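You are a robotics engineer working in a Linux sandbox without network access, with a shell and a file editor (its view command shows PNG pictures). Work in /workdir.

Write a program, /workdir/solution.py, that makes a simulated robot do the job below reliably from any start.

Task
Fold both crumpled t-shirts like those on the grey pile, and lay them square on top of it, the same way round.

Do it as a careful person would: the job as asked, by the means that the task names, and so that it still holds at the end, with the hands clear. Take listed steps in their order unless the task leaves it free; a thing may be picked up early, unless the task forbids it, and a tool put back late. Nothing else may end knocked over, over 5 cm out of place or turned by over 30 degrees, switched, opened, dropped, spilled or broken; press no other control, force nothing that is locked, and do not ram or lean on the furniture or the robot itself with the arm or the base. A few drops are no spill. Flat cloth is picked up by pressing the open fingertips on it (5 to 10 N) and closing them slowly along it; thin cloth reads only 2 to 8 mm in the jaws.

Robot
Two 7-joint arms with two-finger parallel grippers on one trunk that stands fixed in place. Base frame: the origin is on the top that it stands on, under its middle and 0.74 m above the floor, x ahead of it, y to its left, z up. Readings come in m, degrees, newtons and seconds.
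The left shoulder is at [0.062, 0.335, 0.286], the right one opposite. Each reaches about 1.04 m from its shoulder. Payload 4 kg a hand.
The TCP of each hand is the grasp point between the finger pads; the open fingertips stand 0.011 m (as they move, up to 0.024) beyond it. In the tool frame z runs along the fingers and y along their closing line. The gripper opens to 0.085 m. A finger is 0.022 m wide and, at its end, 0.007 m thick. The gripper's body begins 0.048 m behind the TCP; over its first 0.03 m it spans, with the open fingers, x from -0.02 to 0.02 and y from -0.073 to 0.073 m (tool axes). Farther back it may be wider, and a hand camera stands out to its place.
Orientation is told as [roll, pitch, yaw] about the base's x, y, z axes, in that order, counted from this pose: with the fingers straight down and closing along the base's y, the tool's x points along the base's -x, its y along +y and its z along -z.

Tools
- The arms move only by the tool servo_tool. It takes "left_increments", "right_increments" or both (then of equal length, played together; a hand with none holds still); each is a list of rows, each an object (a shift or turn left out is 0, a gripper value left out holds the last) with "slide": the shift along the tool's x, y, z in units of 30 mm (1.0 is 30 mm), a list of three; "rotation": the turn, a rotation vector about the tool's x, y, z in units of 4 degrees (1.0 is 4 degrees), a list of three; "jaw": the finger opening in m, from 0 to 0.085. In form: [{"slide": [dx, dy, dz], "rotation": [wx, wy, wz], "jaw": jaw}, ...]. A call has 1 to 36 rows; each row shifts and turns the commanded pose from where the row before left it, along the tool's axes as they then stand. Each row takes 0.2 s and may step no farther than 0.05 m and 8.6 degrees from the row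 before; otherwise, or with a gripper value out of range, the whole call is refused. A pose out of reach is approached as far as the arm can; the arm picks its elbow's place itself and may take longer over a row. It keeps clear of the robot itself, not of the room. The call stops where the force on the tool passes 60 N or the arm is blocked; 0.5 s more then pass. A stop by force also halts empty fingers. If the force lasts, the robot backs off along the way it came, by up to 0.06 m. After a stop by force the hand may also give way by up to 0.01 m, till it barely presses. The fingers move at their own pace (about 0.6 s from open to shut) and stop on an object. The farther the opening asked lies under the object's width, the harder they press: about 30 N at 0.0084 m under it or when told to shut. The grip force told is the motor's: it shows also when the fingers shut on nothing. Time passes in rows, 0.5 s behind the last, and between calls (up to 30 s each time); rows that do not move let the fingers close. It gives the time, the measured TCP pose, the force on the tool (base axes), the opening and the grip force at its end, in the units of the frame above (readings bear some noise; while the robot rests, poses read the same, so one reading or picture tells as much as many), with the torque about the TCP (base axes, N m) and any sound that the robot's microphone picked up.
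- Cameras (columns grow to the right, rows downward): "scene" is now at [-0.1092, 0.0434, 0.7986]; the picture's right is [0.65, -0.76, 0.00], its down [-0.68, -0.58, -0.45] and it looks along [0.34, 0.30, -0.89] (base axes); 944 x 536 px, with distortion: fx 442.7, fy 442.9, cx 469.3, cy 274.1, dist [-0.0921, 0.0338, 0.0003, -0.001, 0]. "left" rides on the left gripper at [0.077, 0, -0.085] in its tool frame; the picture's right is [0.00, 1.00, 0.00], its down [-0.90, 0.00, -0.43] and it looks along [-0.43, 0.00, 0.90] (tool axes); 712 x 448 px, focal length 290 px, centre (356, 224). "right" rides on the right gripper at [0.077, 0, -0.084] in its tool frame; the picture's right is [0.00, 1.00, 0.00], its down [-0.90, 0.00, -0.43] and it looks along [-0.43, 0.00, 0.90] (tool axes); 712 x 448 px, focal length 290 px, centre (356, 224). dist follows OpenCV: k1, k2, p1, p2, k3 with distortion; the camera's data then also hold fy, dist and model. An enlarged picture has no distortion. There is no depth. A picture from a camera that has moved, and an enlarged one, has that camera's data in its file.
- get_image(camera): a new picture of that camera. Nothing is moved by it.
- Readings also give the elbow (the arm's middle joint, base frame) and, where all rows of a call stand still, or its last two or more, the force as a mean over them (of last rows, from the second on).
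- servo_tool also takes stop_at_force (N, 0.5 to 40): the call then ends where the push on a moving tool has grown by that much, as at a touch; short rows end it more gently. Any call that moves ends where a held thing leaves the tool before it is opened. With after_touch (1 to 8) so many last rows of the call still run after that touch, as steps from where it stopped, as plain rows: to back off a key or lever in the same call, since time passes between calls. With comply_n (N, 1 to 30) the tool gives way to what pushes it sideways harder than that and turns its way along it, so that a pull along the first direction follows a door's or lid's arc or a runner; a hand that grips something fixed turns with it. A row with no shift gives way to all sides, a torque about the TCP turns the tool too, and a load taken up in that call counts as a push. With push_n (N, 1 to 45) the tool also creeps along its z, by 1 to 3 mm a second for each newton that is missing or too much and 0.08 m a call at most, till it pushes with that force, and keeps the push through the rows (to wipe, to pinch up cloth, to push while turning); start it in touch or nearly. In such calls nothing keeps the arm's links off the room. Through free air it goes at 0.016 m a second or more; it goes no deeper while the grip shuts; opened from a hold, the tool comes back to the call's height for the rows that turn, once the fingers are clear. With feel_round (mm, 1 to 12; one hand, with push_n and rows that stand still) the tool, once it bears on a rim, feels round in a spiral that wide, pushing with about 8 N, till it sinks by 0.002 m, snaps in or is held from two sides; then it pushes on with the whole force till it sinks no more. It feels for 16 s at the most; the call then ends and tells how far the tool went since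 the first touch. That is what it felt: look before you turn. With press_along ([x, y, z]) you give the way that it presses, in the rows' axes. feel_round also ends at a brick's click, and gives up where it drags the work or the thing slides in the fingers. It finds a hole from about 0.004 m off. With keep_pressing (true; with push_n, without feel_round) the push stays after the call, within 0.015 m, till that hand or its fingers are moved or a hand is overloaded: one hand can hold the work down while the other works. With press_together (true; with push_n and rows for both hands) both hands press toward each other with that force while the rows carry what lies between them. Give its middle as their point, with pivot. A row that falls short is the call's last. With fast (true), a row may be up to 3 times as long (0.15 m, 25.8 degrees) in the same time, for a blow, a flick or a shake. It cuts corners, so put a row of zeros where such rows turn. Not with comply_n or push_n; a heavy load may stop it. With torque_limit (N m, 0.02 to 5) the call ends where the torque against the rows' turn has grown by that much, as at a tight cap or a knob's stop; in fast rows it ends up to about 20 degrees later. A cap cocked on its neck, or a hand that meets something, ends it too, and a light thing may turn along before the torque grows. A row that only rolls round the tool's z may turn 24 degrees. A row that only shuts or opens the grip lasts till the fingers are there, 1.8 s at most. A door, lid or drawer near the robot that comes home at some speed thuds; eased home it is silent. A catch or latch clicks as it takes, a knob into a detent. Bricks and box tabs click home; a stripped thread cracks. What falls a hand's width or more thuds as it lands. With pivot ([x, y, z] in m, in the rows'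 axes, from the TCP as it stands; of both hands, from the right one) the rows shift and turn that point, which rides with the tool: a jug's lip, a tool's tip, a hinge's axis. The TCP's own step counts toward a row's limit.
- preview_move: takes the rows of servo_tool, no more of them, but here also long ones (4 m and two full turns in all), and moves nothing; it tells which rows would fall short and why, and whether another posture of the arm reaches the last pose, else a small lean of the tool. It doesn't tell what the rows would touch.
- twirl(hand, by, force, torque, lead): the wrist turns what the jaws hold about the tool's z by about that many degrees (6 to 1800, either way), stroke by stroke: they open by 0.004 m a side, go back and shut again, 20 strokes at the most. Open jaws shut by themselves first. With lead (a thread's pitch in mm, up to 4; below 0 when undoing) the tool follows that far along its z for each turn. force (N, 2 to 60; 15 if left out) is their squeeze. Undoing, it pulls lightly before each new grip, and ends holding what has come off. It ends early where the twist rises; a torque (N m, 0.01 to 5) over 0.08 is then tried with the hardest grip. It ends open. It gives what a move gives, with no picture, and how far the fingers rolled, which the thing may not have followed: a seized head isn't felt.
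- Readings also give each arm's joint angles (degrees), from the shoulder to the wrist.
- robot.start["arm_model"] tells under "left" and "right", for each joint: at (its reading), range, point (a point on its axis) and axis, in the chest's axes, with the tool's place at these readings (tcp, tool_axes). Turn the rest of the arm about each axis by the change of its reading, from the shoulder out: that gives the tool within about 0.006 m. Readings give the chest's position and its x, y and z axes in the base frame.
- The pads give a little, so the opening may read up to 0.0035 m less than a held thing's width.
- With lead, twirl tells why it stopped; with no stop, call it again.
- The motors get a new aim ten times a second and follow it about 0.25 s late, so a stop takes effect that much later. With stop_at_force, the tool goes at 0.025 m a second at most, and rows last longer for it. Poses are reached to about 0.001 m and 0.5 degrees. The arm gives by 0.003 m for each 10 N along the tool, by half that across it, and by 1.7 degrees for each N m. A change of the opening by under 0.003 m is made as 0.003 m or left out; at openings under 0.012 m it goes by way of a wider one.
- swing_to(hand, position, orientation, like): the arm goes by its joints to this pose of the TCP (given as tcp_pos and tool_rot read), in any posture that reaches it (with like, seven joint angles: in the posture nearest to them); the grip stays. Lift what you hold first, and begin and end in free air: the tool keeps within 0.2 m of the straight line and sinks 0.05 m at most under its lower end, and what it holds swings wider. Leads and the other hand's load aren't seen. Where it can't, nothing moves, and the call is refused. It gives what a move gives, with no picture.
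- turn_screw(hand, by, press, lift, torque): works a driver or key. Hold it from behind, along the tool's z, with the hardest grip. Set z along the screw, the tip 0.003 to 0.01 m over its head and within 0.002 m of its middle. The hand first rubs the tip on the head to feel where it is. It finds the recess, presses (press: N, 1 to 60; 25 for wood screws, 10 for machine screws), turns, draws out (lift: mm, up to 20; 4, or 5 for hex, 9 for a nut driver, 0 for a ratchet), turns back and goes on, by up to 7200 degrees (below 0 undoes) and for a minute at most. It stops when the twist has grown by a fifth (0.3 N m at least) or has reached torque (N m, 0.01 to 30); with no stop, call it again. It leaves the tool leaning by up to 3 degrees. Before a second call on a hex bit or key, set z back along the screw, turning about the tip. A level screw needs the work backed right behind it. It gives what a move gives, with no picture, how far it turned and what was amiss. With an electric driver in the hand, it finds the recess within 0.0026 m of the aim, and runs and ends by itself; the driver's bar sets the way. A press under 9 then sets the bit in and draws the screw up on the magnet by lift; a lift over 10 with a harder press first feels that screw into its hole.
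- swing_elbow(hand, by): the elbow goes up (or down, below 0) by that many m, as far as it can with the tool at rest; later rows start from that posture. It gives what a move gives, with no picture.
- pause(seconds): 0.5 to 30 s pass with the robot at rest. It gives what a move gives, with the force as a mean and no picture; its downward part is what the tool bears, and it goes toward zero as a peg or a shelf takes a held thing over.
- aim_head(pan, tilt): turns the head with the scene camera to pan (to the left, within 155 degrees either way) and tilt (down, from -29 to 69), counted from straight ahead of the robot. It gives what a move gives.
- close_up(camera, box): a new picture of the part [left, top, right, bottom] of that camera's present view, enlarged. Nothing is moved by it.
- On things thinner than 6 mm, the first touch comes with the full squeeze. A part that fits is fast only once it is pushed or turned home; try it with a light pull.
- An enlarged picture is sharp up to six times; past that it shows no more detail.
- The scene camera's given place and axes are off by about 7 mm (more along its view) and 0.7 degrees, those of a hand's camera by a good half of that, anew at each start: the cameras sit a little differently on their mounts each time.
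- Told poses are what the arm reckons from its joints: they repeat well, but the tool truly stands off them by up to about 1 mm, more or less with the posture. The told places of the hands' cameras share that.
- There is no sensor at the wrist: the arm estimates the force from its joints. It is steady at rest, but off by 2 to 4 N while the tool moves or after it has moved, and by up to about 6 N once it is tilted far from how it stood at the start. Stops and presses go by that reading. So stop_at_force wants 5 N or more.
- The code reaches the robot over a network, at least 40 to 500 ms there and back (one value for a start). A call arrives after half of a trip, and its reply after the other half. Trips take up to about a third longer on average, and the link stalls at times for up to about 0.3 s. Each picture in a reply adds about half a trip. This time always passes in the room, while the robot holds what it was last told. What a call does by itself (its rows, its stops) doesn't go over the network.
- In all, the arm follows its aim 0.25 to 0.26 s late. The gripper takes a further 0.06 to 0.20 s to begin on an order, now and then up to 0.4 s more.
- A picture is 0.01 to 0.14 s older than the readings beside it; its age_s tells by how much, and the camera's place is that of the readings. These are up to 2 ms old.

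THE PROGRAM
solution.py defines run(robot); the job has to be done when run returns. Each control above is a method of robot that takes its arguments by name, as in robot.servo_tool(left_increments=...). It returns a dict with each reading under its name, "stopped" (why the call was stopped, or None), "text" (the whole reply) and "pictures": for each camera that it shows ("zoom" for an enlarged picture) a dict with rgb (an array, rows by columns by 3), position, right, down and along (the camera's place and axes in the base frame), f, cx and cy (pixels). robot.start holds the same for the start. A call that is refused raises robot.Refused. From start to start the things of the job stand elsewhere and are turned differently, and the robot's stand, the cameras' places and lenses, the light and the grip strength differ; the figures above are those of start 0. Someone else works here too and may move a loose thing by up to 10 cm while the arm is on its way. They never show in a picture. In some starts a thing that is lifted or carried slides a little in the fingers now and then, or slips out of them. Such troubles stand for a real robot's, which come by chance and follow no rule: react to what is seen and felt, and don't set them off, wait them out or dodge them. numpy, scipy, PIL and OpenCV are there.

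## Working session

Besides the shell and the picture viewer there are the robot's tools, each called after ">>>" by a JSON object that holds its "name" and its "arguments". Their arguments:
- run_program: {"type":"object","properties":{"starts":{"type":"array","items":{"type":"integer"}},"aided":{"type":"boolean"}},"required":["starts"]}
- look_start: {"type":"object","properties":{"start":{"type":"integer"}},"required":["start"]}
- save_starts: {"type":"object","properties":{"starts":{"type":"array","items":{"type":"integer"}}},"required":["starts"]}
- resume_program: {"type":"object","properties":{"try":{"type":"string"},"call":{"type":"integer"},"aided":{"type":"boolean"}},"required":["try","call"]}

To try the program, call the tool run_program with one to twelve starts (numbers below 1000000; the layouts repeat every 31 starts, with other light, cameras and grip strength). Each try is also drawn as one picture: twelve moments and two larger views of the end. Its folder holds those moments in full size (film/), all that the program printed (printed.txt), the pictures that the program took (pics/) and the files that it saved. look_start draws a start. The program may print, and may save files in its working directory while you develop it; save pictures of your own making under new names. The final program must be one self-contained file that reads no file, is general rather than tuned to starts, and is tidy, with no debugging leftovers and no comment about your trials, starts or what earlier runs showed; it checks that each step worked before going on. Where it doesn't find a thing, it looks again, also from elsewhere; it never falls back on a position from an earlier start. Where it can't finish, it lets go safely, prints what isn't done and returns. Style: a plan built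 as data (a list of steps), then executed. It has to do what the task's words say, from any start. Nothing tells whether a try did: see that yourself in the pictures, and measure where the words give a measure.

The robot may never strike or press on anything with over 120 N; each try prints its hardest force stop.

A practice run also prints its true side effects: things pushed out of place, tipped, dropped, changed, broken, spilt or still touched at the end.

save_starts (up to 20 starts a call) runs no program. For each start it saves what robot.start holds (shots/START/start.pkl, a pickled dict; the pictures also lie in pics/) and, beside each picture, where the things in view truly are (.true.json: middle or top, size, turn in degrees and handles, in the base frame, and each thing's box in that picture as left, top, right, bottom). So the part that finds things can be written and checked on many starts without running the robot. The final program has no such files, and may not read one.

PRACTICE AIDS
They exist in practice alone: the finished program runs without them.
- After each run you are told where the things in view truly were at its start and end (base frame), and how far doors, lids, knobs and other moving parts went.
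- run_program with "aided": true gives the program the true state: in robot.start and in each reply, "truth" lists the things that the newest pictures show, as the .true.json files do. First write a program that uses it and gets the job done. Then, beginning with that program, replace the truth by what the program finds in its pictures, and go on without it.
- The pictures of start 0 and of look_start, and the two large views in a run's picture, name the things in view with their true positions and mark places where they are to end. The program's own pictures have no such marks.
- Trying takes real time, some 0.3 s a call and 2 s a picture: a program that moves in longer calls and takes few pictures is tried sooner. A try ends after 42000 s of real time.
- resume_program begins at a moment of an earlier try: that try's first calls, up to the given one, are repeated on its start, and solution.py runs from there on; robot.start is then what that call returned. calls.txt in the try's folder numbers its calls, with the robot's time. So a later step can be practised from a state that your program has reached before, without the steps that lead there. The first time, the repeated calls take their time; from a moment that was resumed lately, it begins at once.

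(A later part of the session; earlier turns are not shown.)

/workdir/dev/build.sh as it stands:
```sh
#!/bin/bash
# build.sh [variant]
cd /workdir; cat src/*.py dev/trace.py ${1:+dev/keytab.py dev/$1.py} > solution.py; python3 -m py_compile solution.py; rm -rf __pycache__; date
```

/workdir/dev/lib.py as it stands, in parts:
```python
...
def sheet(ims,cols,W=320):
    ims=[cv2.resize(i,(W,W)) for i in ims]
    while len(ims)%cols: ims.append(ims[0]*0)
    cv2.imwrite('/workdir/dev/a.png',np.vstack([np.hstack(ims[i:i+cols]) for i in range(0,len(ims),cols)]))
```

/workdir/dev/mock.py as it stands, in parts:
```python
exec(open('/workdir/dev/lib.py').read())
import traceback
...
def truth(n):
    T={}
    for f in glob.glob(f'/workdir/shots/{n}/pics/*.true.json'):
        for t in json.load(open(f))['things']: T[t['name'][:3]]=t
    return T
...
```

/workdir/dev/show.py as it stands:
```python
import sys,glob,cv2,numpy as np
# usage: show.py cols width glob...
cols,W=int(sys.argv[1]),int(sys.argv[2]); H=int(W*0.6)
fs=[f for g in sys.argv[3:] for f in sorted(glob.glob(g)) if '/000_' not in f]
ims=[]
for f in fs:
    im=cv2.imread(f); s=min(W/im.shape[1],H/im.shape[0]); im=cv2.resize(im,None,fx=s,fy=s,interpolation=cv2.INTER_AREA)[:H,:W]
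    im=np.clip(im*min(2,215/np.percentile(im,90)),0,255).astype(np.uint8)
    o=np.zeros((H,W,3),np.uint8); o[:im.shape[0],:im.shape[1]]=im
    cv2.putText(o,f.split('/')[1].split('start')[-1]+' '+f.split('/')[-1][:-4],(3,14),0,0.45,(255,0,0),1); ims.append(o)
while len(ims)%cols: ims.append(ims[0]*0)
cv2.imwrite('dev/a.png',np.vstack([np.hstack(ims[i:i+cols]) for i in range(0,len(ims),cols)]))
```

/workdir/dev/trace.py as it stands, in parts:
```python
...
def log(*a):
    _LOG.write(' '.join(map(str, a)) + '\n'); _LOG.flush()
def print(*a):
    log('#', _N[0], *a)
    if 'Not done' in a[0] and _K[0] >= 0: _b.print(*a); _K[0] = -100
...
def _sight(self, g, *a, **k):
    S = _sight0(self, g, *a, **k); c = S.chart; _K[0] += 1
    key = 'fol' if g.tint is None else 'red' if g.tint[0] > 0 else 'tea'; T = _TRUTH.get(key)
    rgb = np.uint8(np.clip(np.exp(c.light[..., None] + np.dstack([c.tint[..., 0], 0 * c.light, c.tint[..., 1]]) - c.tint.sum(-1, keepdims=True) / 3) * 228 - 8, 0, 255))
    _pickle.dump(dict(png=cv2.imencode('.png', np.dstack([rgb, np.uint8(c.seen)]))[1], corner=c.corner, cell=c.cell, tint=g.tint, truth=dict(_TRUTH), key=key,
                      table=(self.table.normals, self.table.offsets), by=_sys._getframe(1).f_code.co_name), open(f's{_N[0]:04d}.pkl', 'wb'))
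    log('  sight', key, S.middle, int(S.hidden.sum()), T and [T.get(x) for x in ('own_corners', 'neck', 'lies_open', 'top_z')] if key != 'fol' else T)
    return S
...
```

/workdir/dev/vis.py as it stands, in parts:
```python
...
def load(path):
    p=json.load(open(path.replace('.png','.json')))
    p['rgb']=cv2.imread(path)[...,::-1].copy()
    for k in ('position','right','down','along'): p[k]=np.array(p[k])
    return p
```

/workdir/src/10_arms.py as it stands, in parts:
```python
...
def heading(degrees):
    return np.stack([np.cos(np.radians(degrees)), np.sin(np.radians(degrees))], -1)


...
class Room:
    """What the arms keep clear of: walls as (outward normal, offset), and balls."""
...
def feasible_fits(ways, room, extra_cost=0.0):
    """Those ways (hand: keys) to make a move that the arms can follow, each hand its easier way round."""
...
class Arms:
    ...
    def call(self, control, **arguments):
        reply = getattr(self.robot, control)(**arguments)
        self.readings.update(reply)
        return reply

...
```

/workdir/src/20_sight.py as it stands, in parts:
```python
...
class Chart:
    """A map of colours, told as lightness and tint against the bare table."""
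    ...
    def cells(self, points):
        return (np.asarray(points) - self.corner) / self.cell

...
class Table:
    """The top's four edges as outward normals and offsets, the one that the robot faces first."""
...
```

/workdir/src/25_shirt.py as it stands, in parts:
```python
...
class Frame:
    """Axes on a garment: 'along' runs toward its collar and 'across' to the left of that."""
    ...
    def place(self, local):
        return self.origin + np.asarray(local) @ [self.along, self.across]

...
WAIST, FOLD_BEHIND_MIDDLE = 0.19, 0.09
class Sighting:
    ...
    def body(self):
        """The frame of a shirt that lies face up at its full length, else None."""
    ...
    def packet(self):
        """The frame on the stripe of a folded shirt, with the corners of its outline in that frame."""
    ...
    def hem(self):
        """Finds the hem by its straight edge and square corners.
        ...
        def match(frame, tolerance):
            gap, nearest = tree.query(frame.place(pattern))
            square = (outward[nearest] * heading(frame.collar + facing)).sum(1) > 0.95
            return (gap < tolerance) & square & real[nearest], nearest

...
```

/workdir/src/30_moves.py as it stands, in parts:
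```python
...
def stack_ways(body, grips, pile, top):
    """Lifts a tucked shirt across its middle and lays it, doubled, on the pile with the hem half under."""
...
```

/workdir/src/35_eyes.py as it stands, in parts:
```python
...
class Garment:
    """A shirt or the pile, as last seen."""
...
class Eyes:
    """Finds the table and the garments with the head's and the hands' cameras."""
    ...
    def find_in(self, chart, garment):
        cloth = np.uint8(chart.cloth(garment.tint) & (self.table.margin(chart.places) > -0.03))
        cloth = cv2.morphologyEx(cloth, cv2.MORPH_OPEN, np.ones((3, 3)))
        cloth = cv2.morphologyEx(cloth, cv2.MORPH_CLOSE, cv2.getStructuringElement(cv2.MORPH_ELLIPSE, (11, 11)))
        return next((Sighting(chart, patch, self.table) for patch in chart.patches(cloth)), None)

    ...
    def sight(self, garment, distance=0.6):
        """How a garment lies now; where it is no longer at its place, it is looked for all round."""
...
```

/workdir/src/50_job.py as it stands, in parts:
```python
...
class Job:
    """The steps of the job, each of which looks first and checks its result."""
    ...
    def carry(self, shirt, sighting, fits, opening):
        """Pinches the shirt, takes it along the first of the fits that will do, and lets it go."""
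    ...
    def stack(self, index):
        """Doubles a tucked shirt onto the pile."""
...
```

```bash
cd /workdir && cat >> dev/lib.py <<'E'
def load_sight(f):
    d=pickle.load(open(f,'rb')); im=cv2.imdecode(d['png'],-1); n=im.shape[0]; st=np.arange(n)*d['cell']; P=np.stack(np.meshgrid(st,st),-1)+d['corner']; T=Table(*d['table'])
    c=Chart.__new__(Chart); c.places,c.seen,c.corner,c.cell=P,im[...,3]>0,d['corner'],d['cell']; tone=np.log((np.float32(im[...,:3])+8)/228)
    c.light,c.tint=tone.mean(-1),tone[...,::2]-tone[...,1:2]; c.stripe=c.seen&(c.tint[...,1]<-.36)&(c.light>-.9); c.rgb=im[...,:3]
    E=Eyes(None); E.table=T; S=E.find_in(c,Garment('',d['tint'],None,0)); S.d=d; S.truth=d['truth'].get(d['key']); return S
def draw(S,name='',half=.33,hem=True):
    c=S.chart; im=np.uint8(255*(c.rgb[...,::-1]/255.)**.7); im[~c.seen]//=2; im=np.ascontiguousarray(im)
    P=lambda p:tuple(np.round(c.cells(p)).astype(int).tolist())
    h=S.hem() if hem and S.d['by']=='spread' else None
    if h:
        F,(a,b)=h[:2]; cv2.line(im,P(F.place((0,a))),P(F.place((0,b))),(0,255,0),2)
    if S.truth and 'own_corners' in S.truth and hem:
        for i,t in enumerate(S.truth['own_corners']): cv2.circle(im,P(t[:2]),4,(0,0,255) if i<2 else (255,0,0),-1)
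    x,y=P(S.middle); r=int(half/c.cell); im=cv2.copyMakeBorder(im,r,r,r,r,0)[y:y+2*r,x:x+2*r]
    im=np.ascontiguousarray(np.rot90(im[::-1])); cv2.putText(im,name,(3,int(55*half)),0,1.8*half,(255,0,0),1); return im
E
cat > dev/ss.py <<'E'
exec(open('/workdir/dev/lib.py').read())
# ss.py cols width by-regex globs
import re
fs=[f for g in sys.argv[4:] for f in sorted(glob.glob(g))]; ims=[]
for f in fs:
    d=pickle.load(open(f,'rb'))
    if re.search(sys.argv[3],d['by']): ims.append(draw(load_sight(f),f.split('start')[1].replace('/s',' ')[:-4]+' '+d['by'][:5]))
print(len(ims)); sheet(ims,int(sys.argv[1]),int(sys.argv[2]))
E
cat > dev/lg.sh <<'E'
#!/bin/bash
cd /workdir; for d in runs/$1; do echo "== $d $(grep -E '^#|Error' $d/log.txt | sed -E "s/\[\('([lr]+)', ([0-9.]+), ([0-9.]+)\).*/\1 \2/; s/^# *//; s/Setback in '[^']*'//" | cut -c1-${2:-110} | uniq | tr '\n' '|' | cut -c1-${3:-1200})"; done
E
chmod +x dev/lg.sh; dev/lg.sh '021*'; python3 dev/ss.py 11 180 'spread|tuck|stack' 'runs/021*/s*.pkl'
```

```text
== runs/021_start0 46 : the two shirts and the pile are not all to be seen|94 : the two shirts and the pile are not all to be seen|142 : the two shirts and the pile are not all to be seen|190 : the two shirts and the pile are not all to be seen|194 Not done: find the shirts and the pile|194 Not done: choose where to fold|194 Not done: set the second shirt aside|194 Not done: spread the first shirt|194 Not done: fold the sides of the first shirt under|194 Not done: have the pile within reach for the first shirt|194 Not done: lay the first shirt on the pile|194 Not done: spread the second shirt|194 Not done: fold the sides of the second shirt under|194 Not done: have the pile within reach for the second shirt|194 Not done: lay the second shirt on the pile|194 r293 end|
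== runs/021_start1 19 r338 set_aside l 4.8|35 r550 haul l 2.3|49 r783 ends lr 2.4|65 r983 hem lr 48.8|81 r1149 hem lr 48.6|97 r1282 hem lr 48.7|113 r1459 hem lr 48.8|129 r1586 haul l 2.9|143 r1779 ends lr 2.8|159 r2000 hem rl 4.2|176 r2248 haul r 2.5|191 r2421 ends rl 2.8|207 r2657 hem lr 3.9|219 : the first shirt does not come to lie flat|226 r2900 ends rl 4.1|242 r3171 hem lr 4.1|258 r3341 haul l 2.0|^^^|    if t - _T0 > _LIMIT[0]: raise RuntimeError('time limit')|RuntimeError: time limit|267 r3627 end|
== runs/021_start12 19 r349 set_aside l 5.6|35 r607 haul l 2.8|51 r887 ends lr 3.0|67 r1081 hem lr 12.6|85 r1255 tuck_sides rl 0.1|101 r1414 tuck_sides rl 0.1|121 r1543 tow_pile l 0.0|133 r1563 tow_pile l 0.0|151 r1591 stack lr 8.5|170 r1882 ends lr 3.0|186 r2091 hem lr 13.7|202 r2314 hem lr 5.3|209 : the second shirt has been moved|216 r2340 hem lr 5.3|223 : the second shirt has been moved|230 r2366 hem lr 5.6|237 : the second shirt has been moved|244 r2390 hem lr 5.6|251 : the second shirt has been moved|258 r2408 push_pile l 0.3|268 r2456 push_pile l 0.1|279 Not done: spread the second shirt|279 Not done: fold the sides of the second shirt under|279 Not done: have the pile within reach for the second shirt|279 Not done: lay the second shirt on the pile|279 r2495 end|
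== runs/021_start13 19 r333 set_aside l 25.9|35 r583 haul l 5.1|49 r796 ends lr 4.9|65 r954 hem lr 20.7|82 r1115 hem rl 14.1|99 r1279 haul r 1.8|114 r1400 ends rl 4.5|130 r1561 hem lr 5.8|146 r1775 hem rl 6.2|163 r1974 hem rl 6.0|179 r2216 hem rl 4.0|196 r2416 haul l 1.7|211 r2567 ends lr 11.8|223 : the first shirt does not come to lie flat|230 r2824 hem lr 6.1|246 r2975 haul r 1.7|260 r3166 hem rl 6.1|276 r3455 hem rl 12.1|285 : the fingers did not catch the cloth|294 r3560 hem rl 15.5|^^^^^^^^^|    if t - _T0 > _LIMIT[0]: raise RuntimeError('time limit')|RuntimeError: time limit|304 r3670 end|
== runs/021_start18 23 r377 haul r 3.2|37 r567 ends rl 3.7|53 r749 hem lr 11.3|74 r984 hem rl 4.2|91 r1169 hem rl 4.7|107 r1298 hem rl 4.3|123 r1422 haul r 2.7|136 r1572 ends rl 2.6|152 r1750 hem lr 15.8|173 r2004 haul r 4.3|187 r2129 ends rl 2.9|203 r2296 hem rl 6.4|212 : the fingers did not catch the cloth|221 r2451 hem rl 4.9|230 : the fingers did not catch the cloth|239 r2572 hem rl 4.3|248 : the fingers did not catch the cloth|257 r2719 hem rl 5.1|266 : the fingers did not catch the cloth|276 Not done: spread the first shirt|276 Not done: fold the sides of the first shirt under|276 Not done: have the pile within reach for the first shirt|276 Not done: lay the first shirt on the pile|276 Not done: spread the second shirt|276 Not done: fold the sides of the second shirt under|276 Not done: have the pile within reach for the second shirt|276 Not done: lay the second shirt on the pile|276 r2856 end|
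== runs/021_start20 19 r360 set_aside r 6.5|36 r640 haul l 2.7|49 r860 ends rl 2.1|65 r1045 hem lr 9.9|84 r1236 hem rl 10.6|100 r1445 hem lr 3.8|117 r1660 hem rl 4.7|133 r1831 haul l 1.4|147 r1962 haul r 2.5|161 r2113 ends rl 2.8|177 r2312 hem lr 2.8|193 r2472 hem rl 2.4|200 : the first shirt has been moved|207 r2494 haul l 1.4|221 r2636 ends lr 2.4|237 r2905 haul r 3.3|250 r3123 ends rl 1.7|266 r3321 hem lr 9.1|275 : the fingers did not catch the cloth|284 r3481 hem lr 9.2|^^^^^^^^^|    if t - _T0 > _LIMIT[0]: raise RuntimeError('time limit')|RuntimeError: time limit|294 r3655 end|
== runs/021_start24 20 r352 set_aside r 6.3|36 r551 haul r 2.1|49 r722 ends rl 5.6|65 r892 hem lr 14.8|84 r1043 hem rl 17.8|104 r1195 hem lr 3.6|121 r1407 haul l 2.8|136 r1570 ends rl 2.6|152 r1831 haul r 1.5|165 r1967 ends rl 3.0|181 r2124 hem rl 3.0|198 r2284 hem rl 3.2|207 : the fingers did not catch the cloth|216 r2397 hem rl 3.5|225 : the fingers did not catch the cloth|236 r2505 hem rl 3.8|253 r2698 haul l 2.4|267 r2896 ends lr 4.3|283 r3165 hem rl 7.3|299 r3344 hem lr 7.7|315 r3591 haul r 2.2|.action(*step.arguments)|    if t - _T0 > _LIMIT[0]: raise RuntimeError('time limit')|RuntimeError: time limit|319 r3601 end|
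== runs/021_start27 23 r344 haul r 5.0|41 r514 ends rl 3.4|57 r729 hem lr 19.0|78 r915 hem rl 16.3|87 : the fingers did not catch the cloth|!! left hand out of reach, approached as far as the arm can row 2 (row 2: the arm would meet the other arm; sh|89 Setback in letting go: a pose was out of reach|!! left hand out of reach, approached as far as the arm can row 1 (row 1: the arm would meet the other arm; sh|90 Setback in letting go: a pose was out of reach|!! left hand out of reach, approached as far as the arm can row 1 (row 1: the arm would meet the other arm; sh|91 Setback in letting go: a pose was out of reach|!! left hand out of reach, approached as far as the arm can row 1 (row 1: the arm would meet the other arm; sh|92 Setback in letting go: a pose was out of reach|100 r1109 haul r 5.7|114 r1246 hem rl 16.2|131 r1446 hem rl 15.1|147 r1596 hem lr 18.4|167 r1735 hem rl 19.8|187 r1895 haul r 4.4|200 r2005 hem rl 6.5|216 r2178 hem rl 7.0|232 r2397 hem rl 7.0|248 r2573 hem rl 8.2|264 r2773 haul r 6.4|279 r3069 hem rl 9.0|292 : the first shirt does not come to lie flat|299 r3300 hem rl 7.2|316 r3503 hem rl 7.7|^^^|    if t - _T0 > _LIMIT[0]: raise RuntimeError('time limit')|RuntimeError: time limit|
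115
```

View /workdir/dev/a.png

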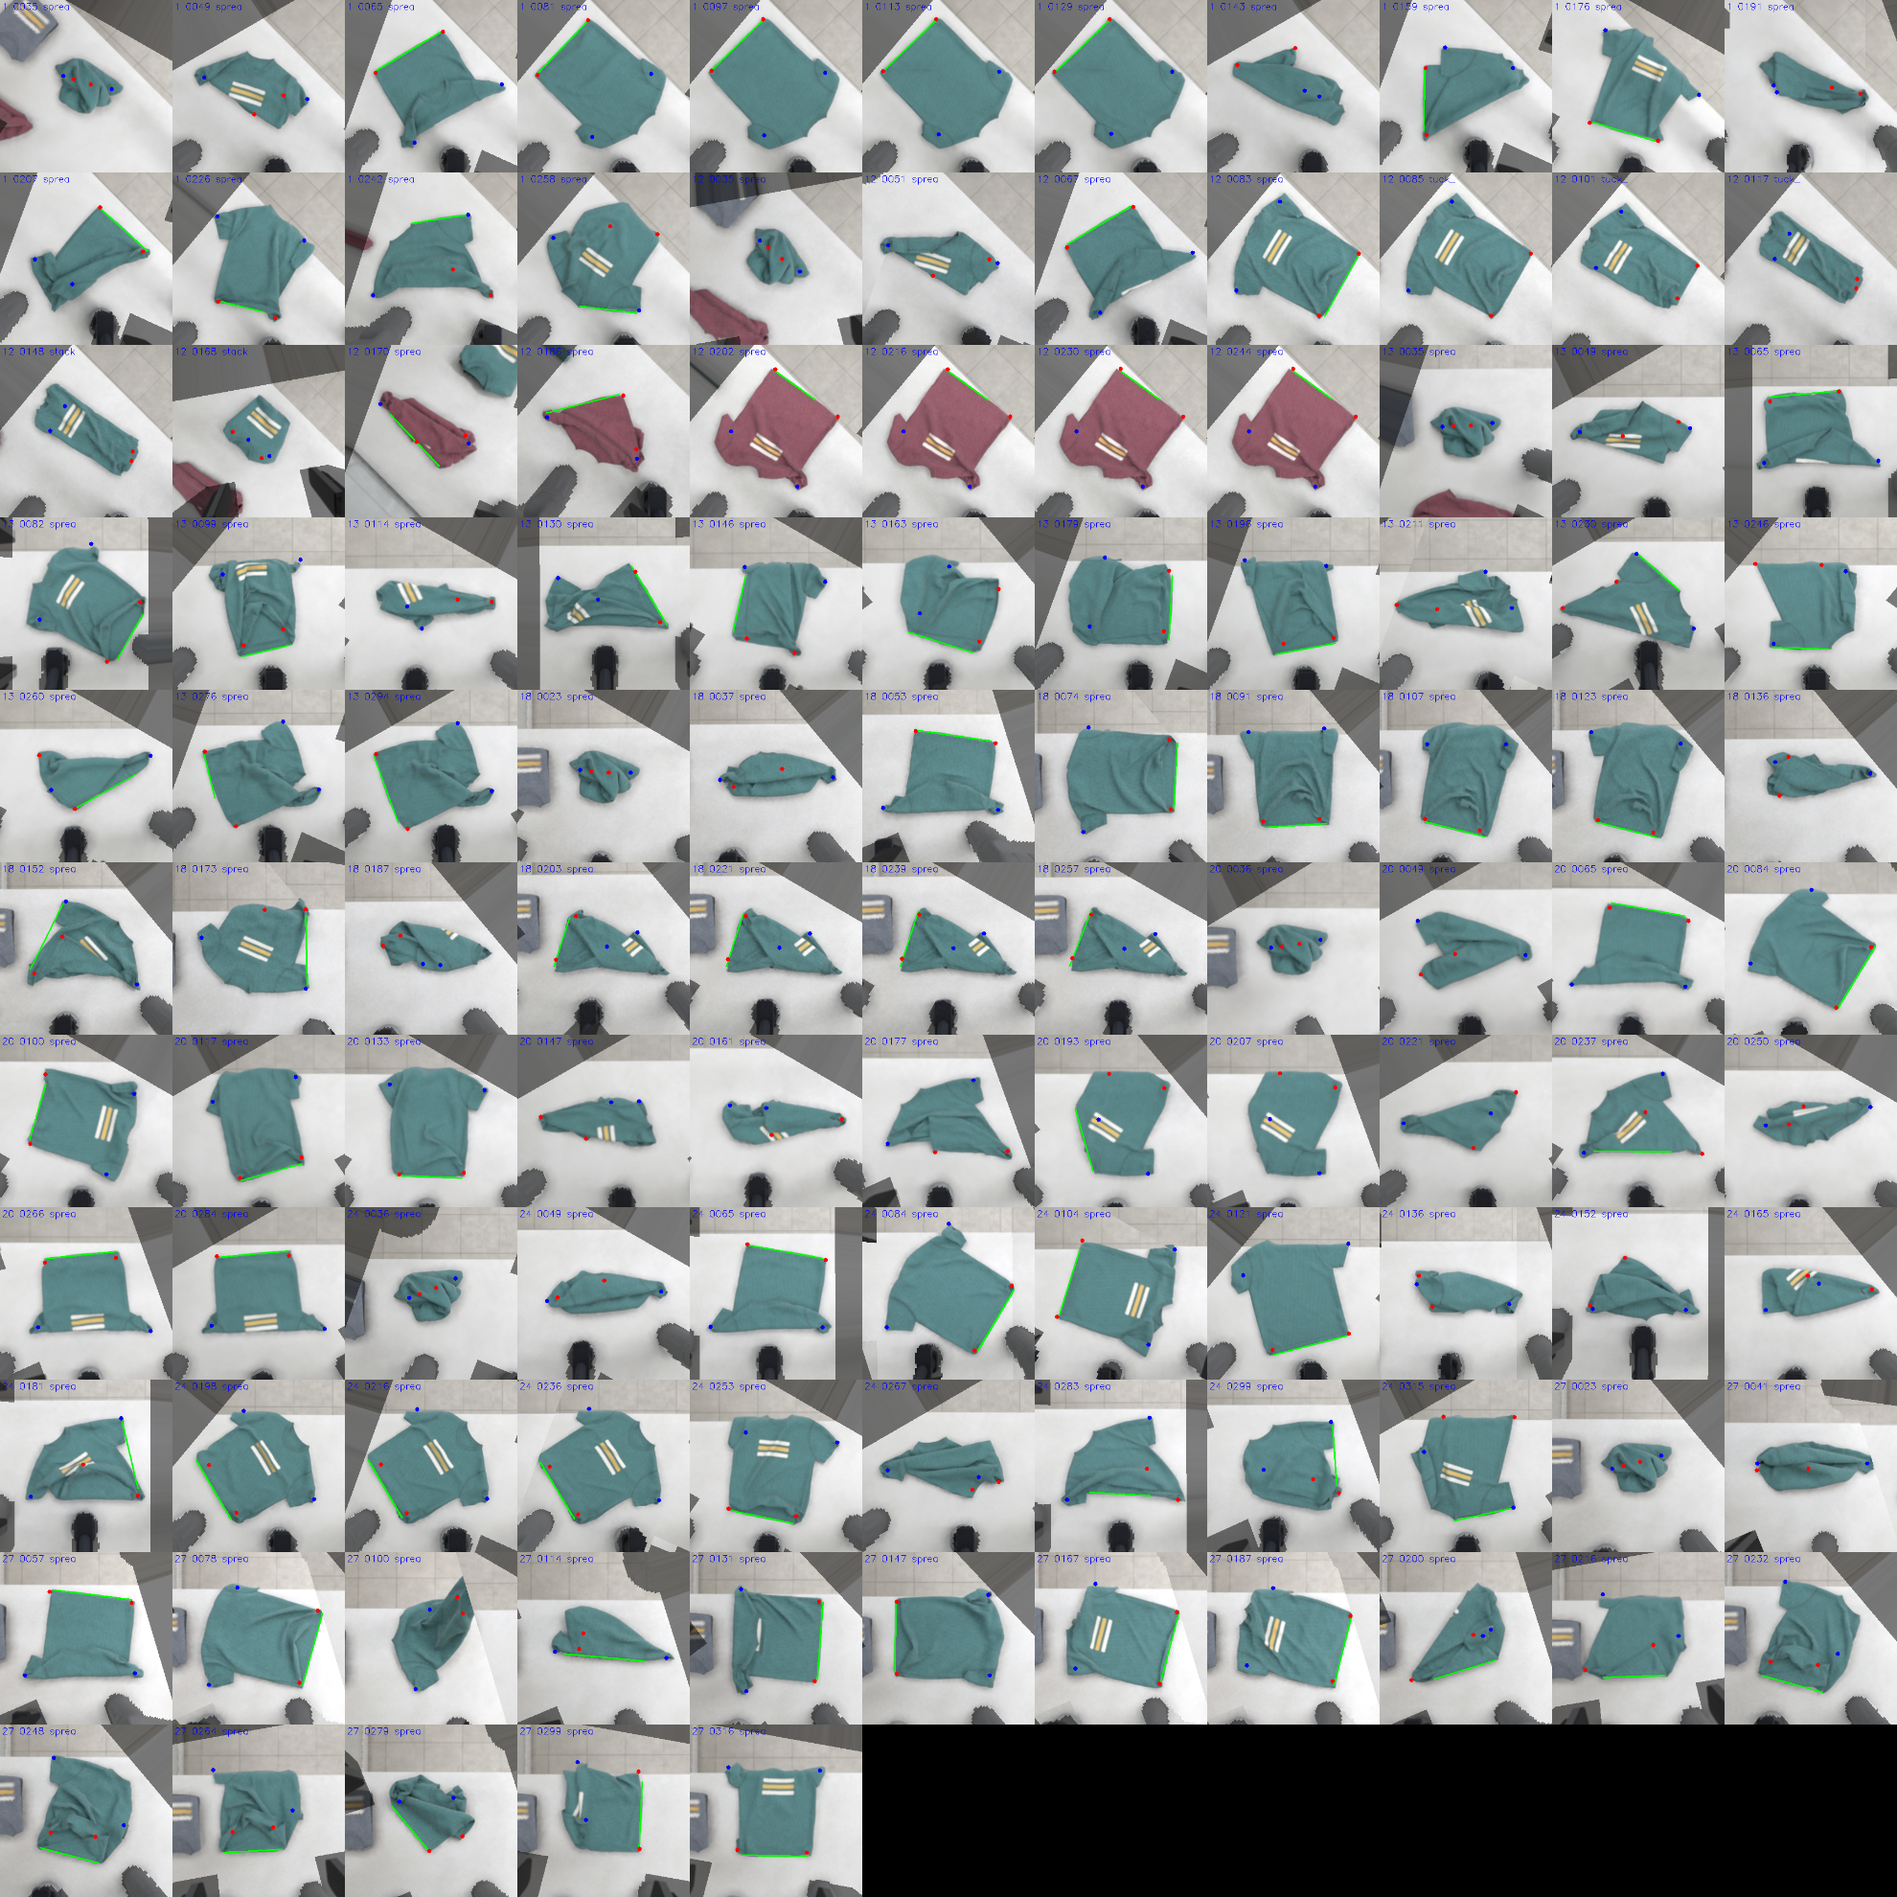

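```bash
cd /workdir && cat > dev/grips.py <<'E'
import sys,glob,re
for d in sorted(glob.glob('/workdir/runs/'+sys.argv[1])):
    o=[]; mv=None
    for l in open(d+'/log.txt'):
        m=re.match(r'# (\d+) r\d+ (\w+)',l)
        if m: mv=m.groups()
        if mv and re.search(r'servo.* [lr]14:',l) and re.search(sys.argv[2],mv[1]):
            o.append(mv[0]+':'+'/'.join('%.1f'%(1000*float(w)) for w in re.findall(r' w(-?[\d.]+)',l))); mv=None
    print(d.split('start')[1],*o)
E
python3 dev/grips.py '021*' hem; cd runs; python3 ../dev/ss.py 4 400 . 021_start1/s0081.pkl 021_start12/s0083.pkl 021_start13/s0082.pkl 021_start18/s0074.pkl 021_start20/s0084.pkl 021_start20/s0100.pkl 021_start24/s0084.pkl 021_start24/s0104.pkl 021_start27/s0078.pkl 021_start12/s0101.pkl 021_start12/s0117.pkl 021_start12/s0168.pkl
```

```text
0
1 65:1.9/2.4 81:2.4/2.4 97:2.9/3.2 113:2.4/3.2 159:2.4/2.4 207:2.9/3.2 242:1.9/2.9
12 67:2.3/2.3 186:4.8/2.3
13 65:2.9/2.6 82:1.9/2.9 130:2.6/3.2 146:1.9/2.6 163:4.5/2.9 179:1.3/2.6 230:1.9/2.6 260:2.6/3.8 276:1.6/0.0 294:1.9/1.9
18 53:2.4/2.4 74:2.0/2.0 91:2.4/2.0 107:2.4/2.4 152:3.6/2.8 203:3.6/0.0 221:4.4/0.0 239:3.2/0.0 257:2.8/0.0
20 65:2.0/2.0 84:2.0/2.3 100:2.9/1.6 117:2.9/2.3 177:2.0/2.3 266:2.0/0.0 284:2.3/2.3
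24 65:2.7/3.1 84:2.7/2.3 104:2.7/3.9 181:2.7/2.3 198:0.0/0.0 216:2.0/0.0 236:2.0/1.6 283:3.1/3.5 299:2.3/2.3
27 57:1.5/1.9 78:0.0/1.5 114:4.1/3.7 131:1.5/1.5 147:2.2/1.5 167:1.5/2.2 200:3.0/3.3 216:2.2/2.2 232:2.2/3.0 248:3.0/3.0 279:2.2/3.0 299:1.9/2.2 316:1.9/1.9
12
```

View /workdir/dev/a.png

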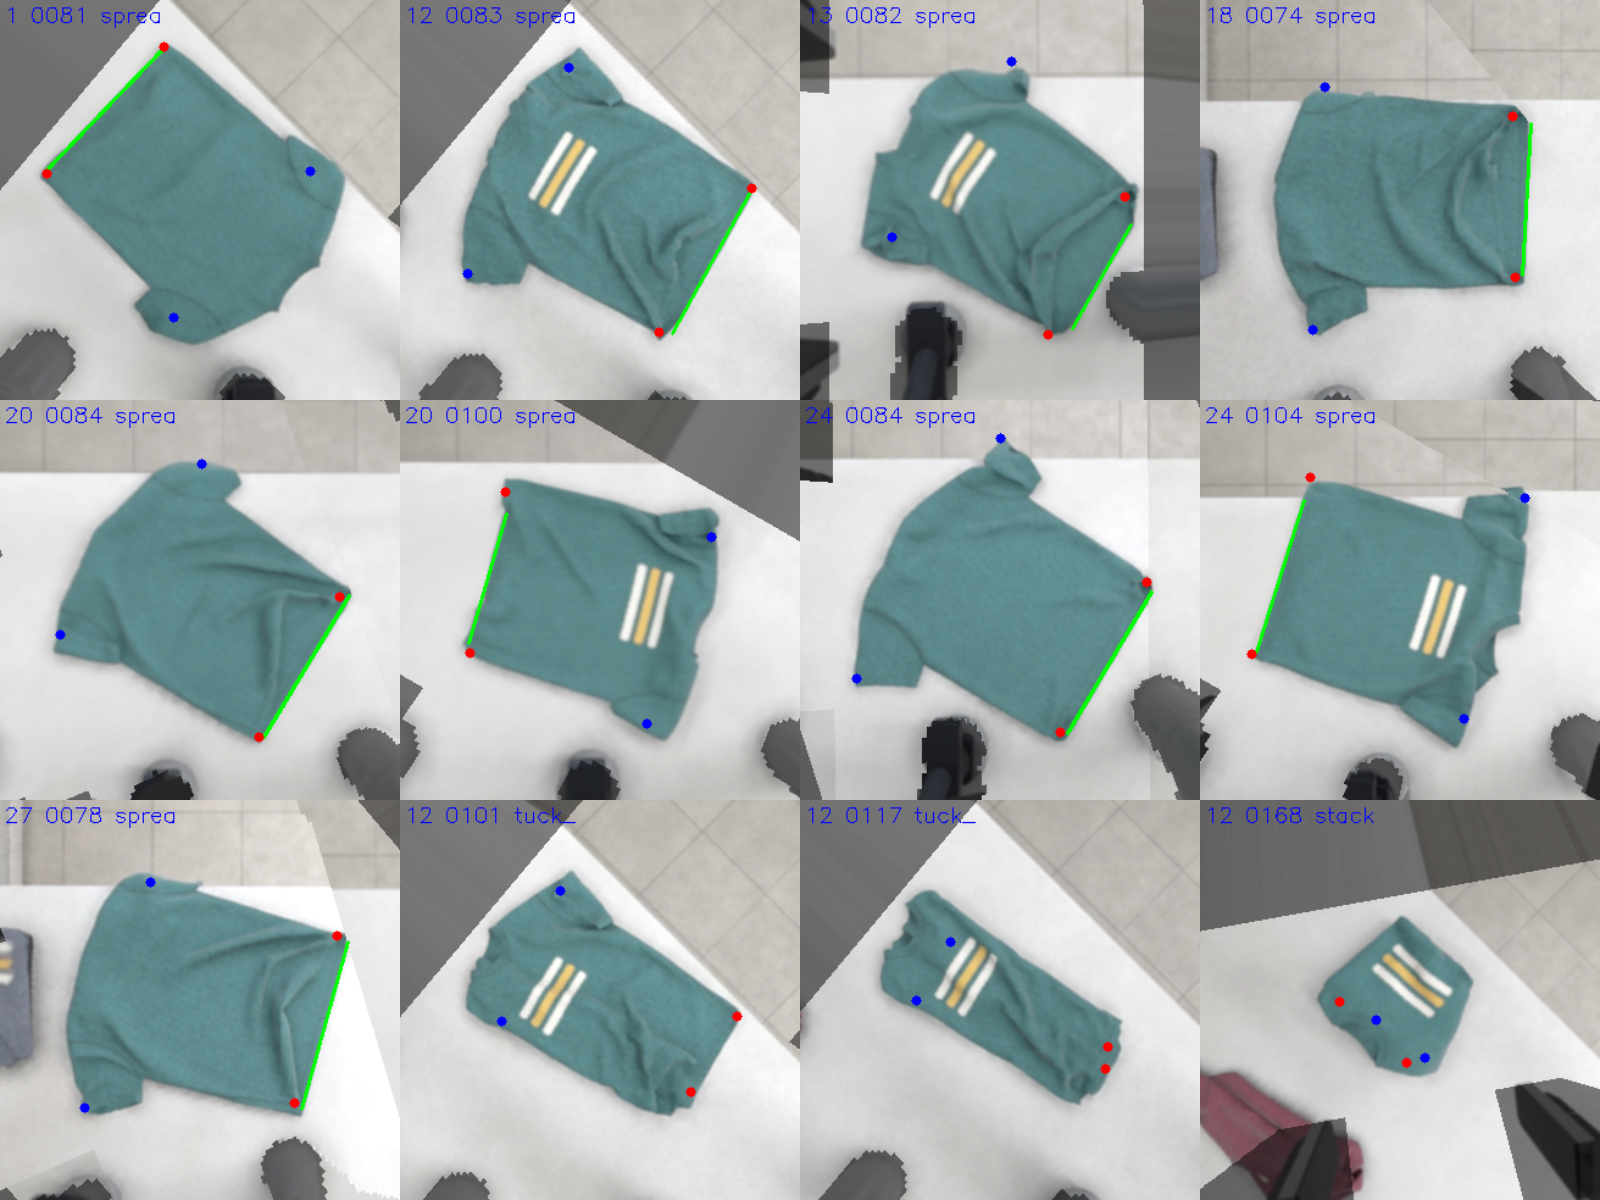

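```bash
cd /workdir && cat > dev/t6.py <<'E'
exec(open('/workdir/dev/lib.py').read())
for f in sorted(glob.glob('runs/021_start12/s*.pkl')):
    d=pickle.load(open(f,'rb'))
    if d['by'] in('find_pile','stack','survey'):
        S=load_sight(f); T=S.truth
        try: F,lo,hi=S.packet(); print(f[-9:],d['key'],F.origin,round(F.collar,1),lo,hi,T.get('corners') or T)
        except Setback: pass
E
python3 dev/t6.py | cut -c1-260; grep -A6 -E "tow_pile|push_pile" runs/021_start12/log.txt | grep servo | cut -c1-150 | sed -E 's/stopped in.*got//' | tail -6; ls runs/021_start12/pics/*png | sed 's/.*\///' | tr '\n' ' '; ls runs/021_start12/film
```

```text
s0017.pkl fol [0.888 0.561] 137.5 [-0.057 -0.089] [0.155 0.085] {'name': 'folded grey t-shirt', 'centre': [0.858, 0.603, 0.01], 'size': [0.189, 0.229, 0.021], 'yaw': 44.0, 'tilt': 0, 'foot_top_z': [-0.002, 0.022]}
s0121.pkl fol [0.888 0.56 ] 137.2 [-0.058 -0.088] [0.154 0.085] {'name': 'folded grey t-shirt', 'centre': [0.858, 0.603, 0.01], 'size': [0.189, 0.229, 0.021], 'yaw': 44.0, 'tilt': 0, 'foot_top_z': [-0.002, 0.022]}
s0133.pkl fol [0.792 0.461] 139.7 [-0.058 -0.095] [0.154 0.084] {'name': 'folded grey t-shirt', 'centre': [0.757, 0.503, 0.01], 'size': [0.189, 0.229, 0.021], 'yaw': 46.0, 'tilt': 0, 'foot_top_z': [-0.002, 0.022]}
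s0145.pkl fol [0.68  0.345] 142.3 [-0.056 -0.102] [0.155 0.086] {'name': 'folded grey t-shirt', 'centre': [0.642, 0.383, 0.01], 'size': [0.189, 0.229, 0.021], 'yaw': 49.0, 'tilt': 0, 'foot_top_z': [-0.002, 0.022]}
s0148.pkl tea [0.393 0.183] -121.3 [-0.144 -0.091] [0.281 0.091] [[0.378, 0.314, 0.011], [0.188, -0.006, 0.003], [0.323, -0.08, 0.002], [0.535, 0.238, 0.017]]
s0151.pkl fol [0.678 0.343] 142.2 [-0.057 -0.095] [0.154 0.084] {'name': 'folded grey t-shirt', 'centre': [0.642, 0.383, 0.01], 'size': [0.189, 0.229, 0.021], 'yaw': 49.0, 'tilt': 0, 'foot_top_z': [-0.002, 0.022]}
s0168.pkl tea [0.667 0.357] 138.8 [-0.07  -0.104] [0.142 0.124] [[0.634, 0.515, 0.055], [0.502, 0.332, 0.017], [0.663, 0.256, 0.056], [0.771, 0.376, 0.067]]
s0258.pkl tea [0.667 0.356] 138.7 [-0.069 -0.106] [0.142 0.123] [[0.634, 0.515, 0.055], [0.502, 0.332, 0.017], [0.663, 0.256, 0.056], [0.771, 0.376, 0.067]]
s0268.pkl tea [0.781 0.447] 124.5 [-0.07  -0.102] [0.142 0.135] [[0.621, 0.485, 0.033], [0.749, 0.347, 0.056], [0.884, 0.439, 0.067], [0.783, 0.607, 0.055]]
s0278.pkl tea [0.871 0.579] 127.9 [-0.073 -0.101] [0.139 0.141] [[0.708, 0.604, 0.033], [0.847, 0.476, 0.056], [0.974, 0.579, 0.066], [0.86, 0.738, 0.054]]
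[260] servo_t r1/2410 t672.2  l1: [0.5  0.33 0.3 ] F[ 1  1 -1] w0.0601 q[-1 18 -1 82  0 80  0]
[263] servo_t r36/2450 t685.6  l32: [0.648 0.378 0.165] F[ 2  3 -1] w0.0601 q[  5  33  -5  93  41  44 -84]
[264] servo_t r1/2451 t686.7  l1: [0.648 0.378 0.165] F[ 2  3 -1] w0.0853 q[  5  33  -5  93  41  44 -84]
[270] servo_t r1/2458 t696.6  l1: [0.5  0.33 0.3 ] F[0 1 0] w0.0601 q[ 0 18 -1 82  0 80  0]
[273] servo_t r27/2488 t708.7  l30: [0.755 0.489 0.164] F[3 1 0] w0.0601 q[ -8  45  -9  70  36  48 -64]
[274] servo_t r1/2488 t710.0  l1: [0.755 0.489 0.164] F[2 1 0] w0.0853 q[ -8  45  -8  70  36  48 -64]
000_left.png 000_right.png 000_scene.png 002_scene.png 004_scene.png 006_scene.png 008_scene.png 010_scene.png 015_left.png 017_left.png 020_left.png 023_left.png 029_left.png 042_left.png 045_left.png 051_left.png 063_right.png 065_right.png 073_left.png 074_right.png 085_right.png 092_left.png 093_right.png 104_right.png 106_right.png 113_right.png 114_left.png 125_right.png 131_right.png 132_left.png 143_right.png 147_left.png 158_left.png 160_left.png 171_left.png 173_left.png 176_right.png 180_left.png 186_left.png 187_right.png 199_left.png 201_left.png 207_left.png 208_right.png 218_right.png 225_left.png 226_right.png 236_right.png 243_left.png 244_right.png 251_right.png 258_left.png 259_right.png 266_right.png 273_left.png 274_right.png 281_right.png 288_left.png 289_right.png 296_left.png 305_left.png 307_left.png 315_left.png 317_left.png 00_0s.png
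01_9s.png
02_37s.png
03_95s.png
04_123s.png
05_170s.png
06_235s.png
07_300s.png
08_379s.png
09_474s.png
10_588s.png
11_720s.png
```

```bash
cd /workdir && python3 dev/show.py 3 560 runs/021_start12/pics/{180,199,201,315}_left.png runs/021_start12/pics/186_left.png runs/021_start12/film/11*
```

```text
(no output)
```

View /workdir/dev/a.png

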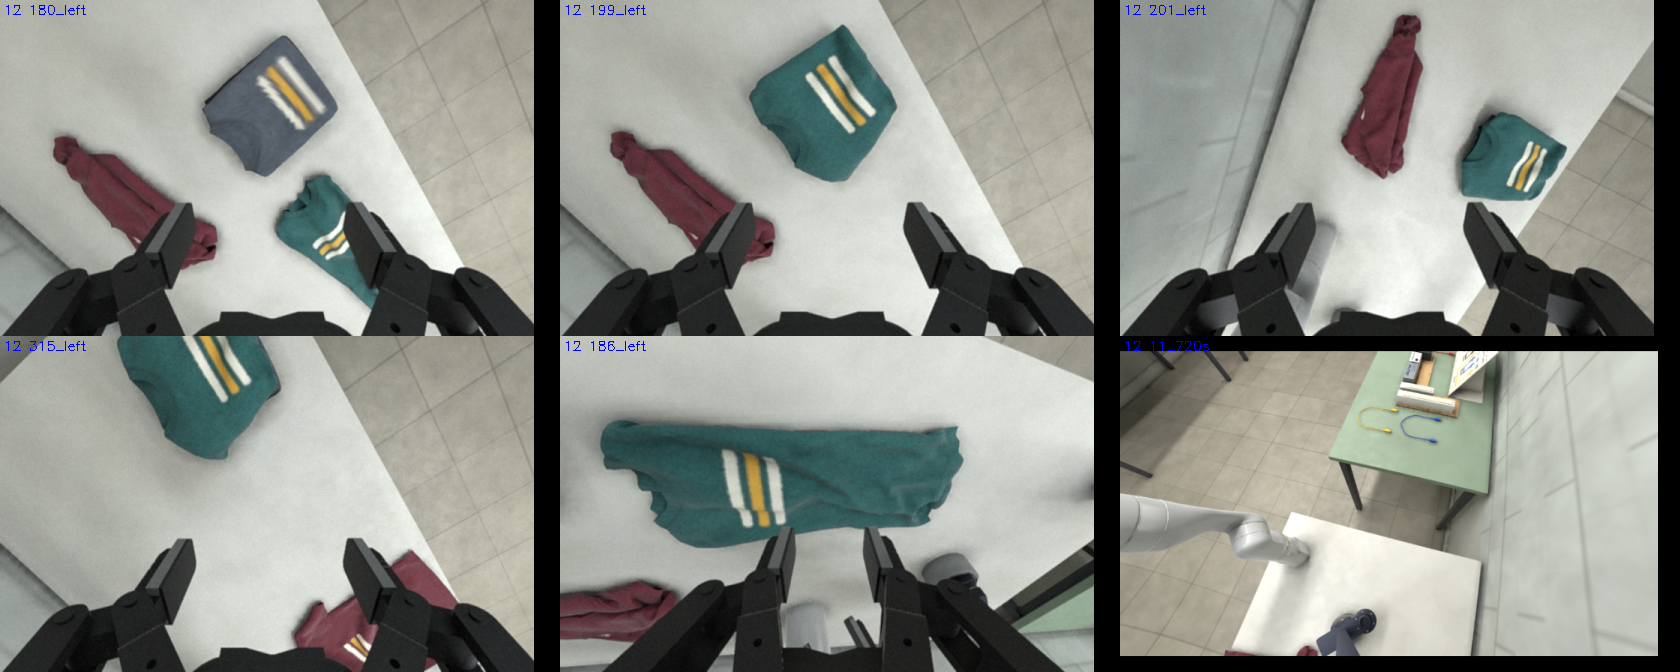

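```bash
cd /workdir && cat > dev/v1.py <<'E'
def variant(robot):
    job=Job(robot); N=heading(np.arange(4)*90.); job.eyes.table=Table(N,N@[.329,.675]+[.181,.2,.61,1.39])
    red=Garment('red',np.array([.58,.15]),np.array([.3,0]),.005); job.shirts=[red]
    S=job.eyes.sight(red); B=S.body(); log('#',B)
    g=B.place([(WAIST+.005,-.048),(WAIST+.005,.048)])
    fits=feasible_fits(stack_ways(B,g,Frame(np.array([.31,0]),B.collar),0),Room())
    f0=job.arms.follow
    def follow(P,**k):
        if len(list(P.values())[0])>4:
            f0({h:p[:3] for h,p in P.items()}); job.arms.call('close_up',camera='scene',box=[300,50,700,280]); P={h:p[3:] for h,p in P.items()}
        f0(P,**k)
    job.arms.follow=follow
    job.carry(red,S,fits,.055)
    red.height=.012; log('#',job.eyes.sight(red,.45).packet())
E
dev/build.sh v1
```

```text
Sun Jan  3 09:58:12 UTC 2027
```

>>> {"name": "resume_program", "arguments": {"try": "017_start54", "call": 69, "aided": true}}

```text
start 54: the program ran to its end; ended at 256 s after 22 calls; force stops 0; side effects: none; picture: runs/022_start54/film.png
truly, at the start (base frame, m): red t-shirt middle [0.291, -0.217, 0.026], its own corners (two of the hem, then the upper outer ends) [[0.273, -0.212, 0.001], [0.313, -0.265, 0.001], [0.34, -0.299, 0.005], [0.216, -0.152, 0.001]], the middle of its top edge [0.305, -0.331, 0.001], 24% lying open; teal t-shirt middle [0.348, 0.378, 0.026], its own corners (two of the hem, then the upper outer ends) [[0.366, 0.37, 0.001], [0.335, 0.429, 0.001], [0.315, 0.467, 0.005], [0.411, 0.301, 0.001]], the middle of its top edge [0.354, 0.493, 0.001], 24% lying open
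truly, at the end (base frame, m): red t-shirt middle [0.29, 0.014, 0.017], its own corners (two of the hem, then the upper outer ends) [[0.332, 0.147, 0.016], [0.336, -0.084, 0.009], [0.324, 0.001, 0.021], [0.348, 0.025, 0.002]], the middle of its top edge [0.404, 0.005, 0.002], 31% lying open; teal t-shirt middle [0.348, 0.378, 0.026], its own corners (two of the hem, then the upper outer ends) [[0.366, 0.37, 0.001], [0.335, 0.429, 0.001], [0.315, 0.467, 0.005], [0.411, 0.301, 0.001]], the middle of its top edge [0.354, 0.493, 0.001], 24% lying open
```

```bash
cd /workdir; d=$(ls -d runs/* | tail -1); grep -E "^#|14:" $d/log.txt | cut -c1-250;  python3 dev/show.py 3 500 $(ls $d/pics/*png | tail -3)
```

```text
# Frame(origin=array([ 0.057, -0.016]), collar=np.float64(359.16564901258175))
# 4 r1479 variant [('rl', 5.6, 0.6)]
[13] servo_t r99/1594 t224.7  l14: [0.253 0.029 0.027] F[0 0 0] w0.0045 q[ 35  31 -14 134 -45   7 -92] r14: [ 0.251 -0.067  0.026] F[0 2 0] w0.006 q[  41   29   -6  136  -34   10 -104]
# (Frame(origin=array([ 0.259, -0.002]), collar=np.float64(357.11627138833495)), array([-0.071, -0.105]), array([0.158, 0.143]))
# 22 r1741 end
```

View /workdir/dev/a.png

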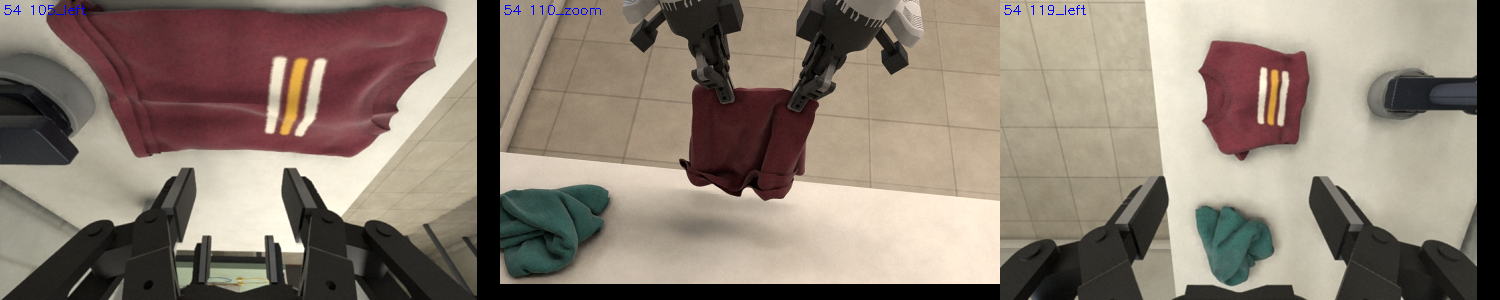

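```bash
cd /workdir
python3 dev/show.py 4 420 runs/021_start0/pics/0{02,04,14,16,26,28}_scene.png runs/021_start12/pics/243_left.png runs/021_start12/pics/244_right.png
```

```text
(no output)
```

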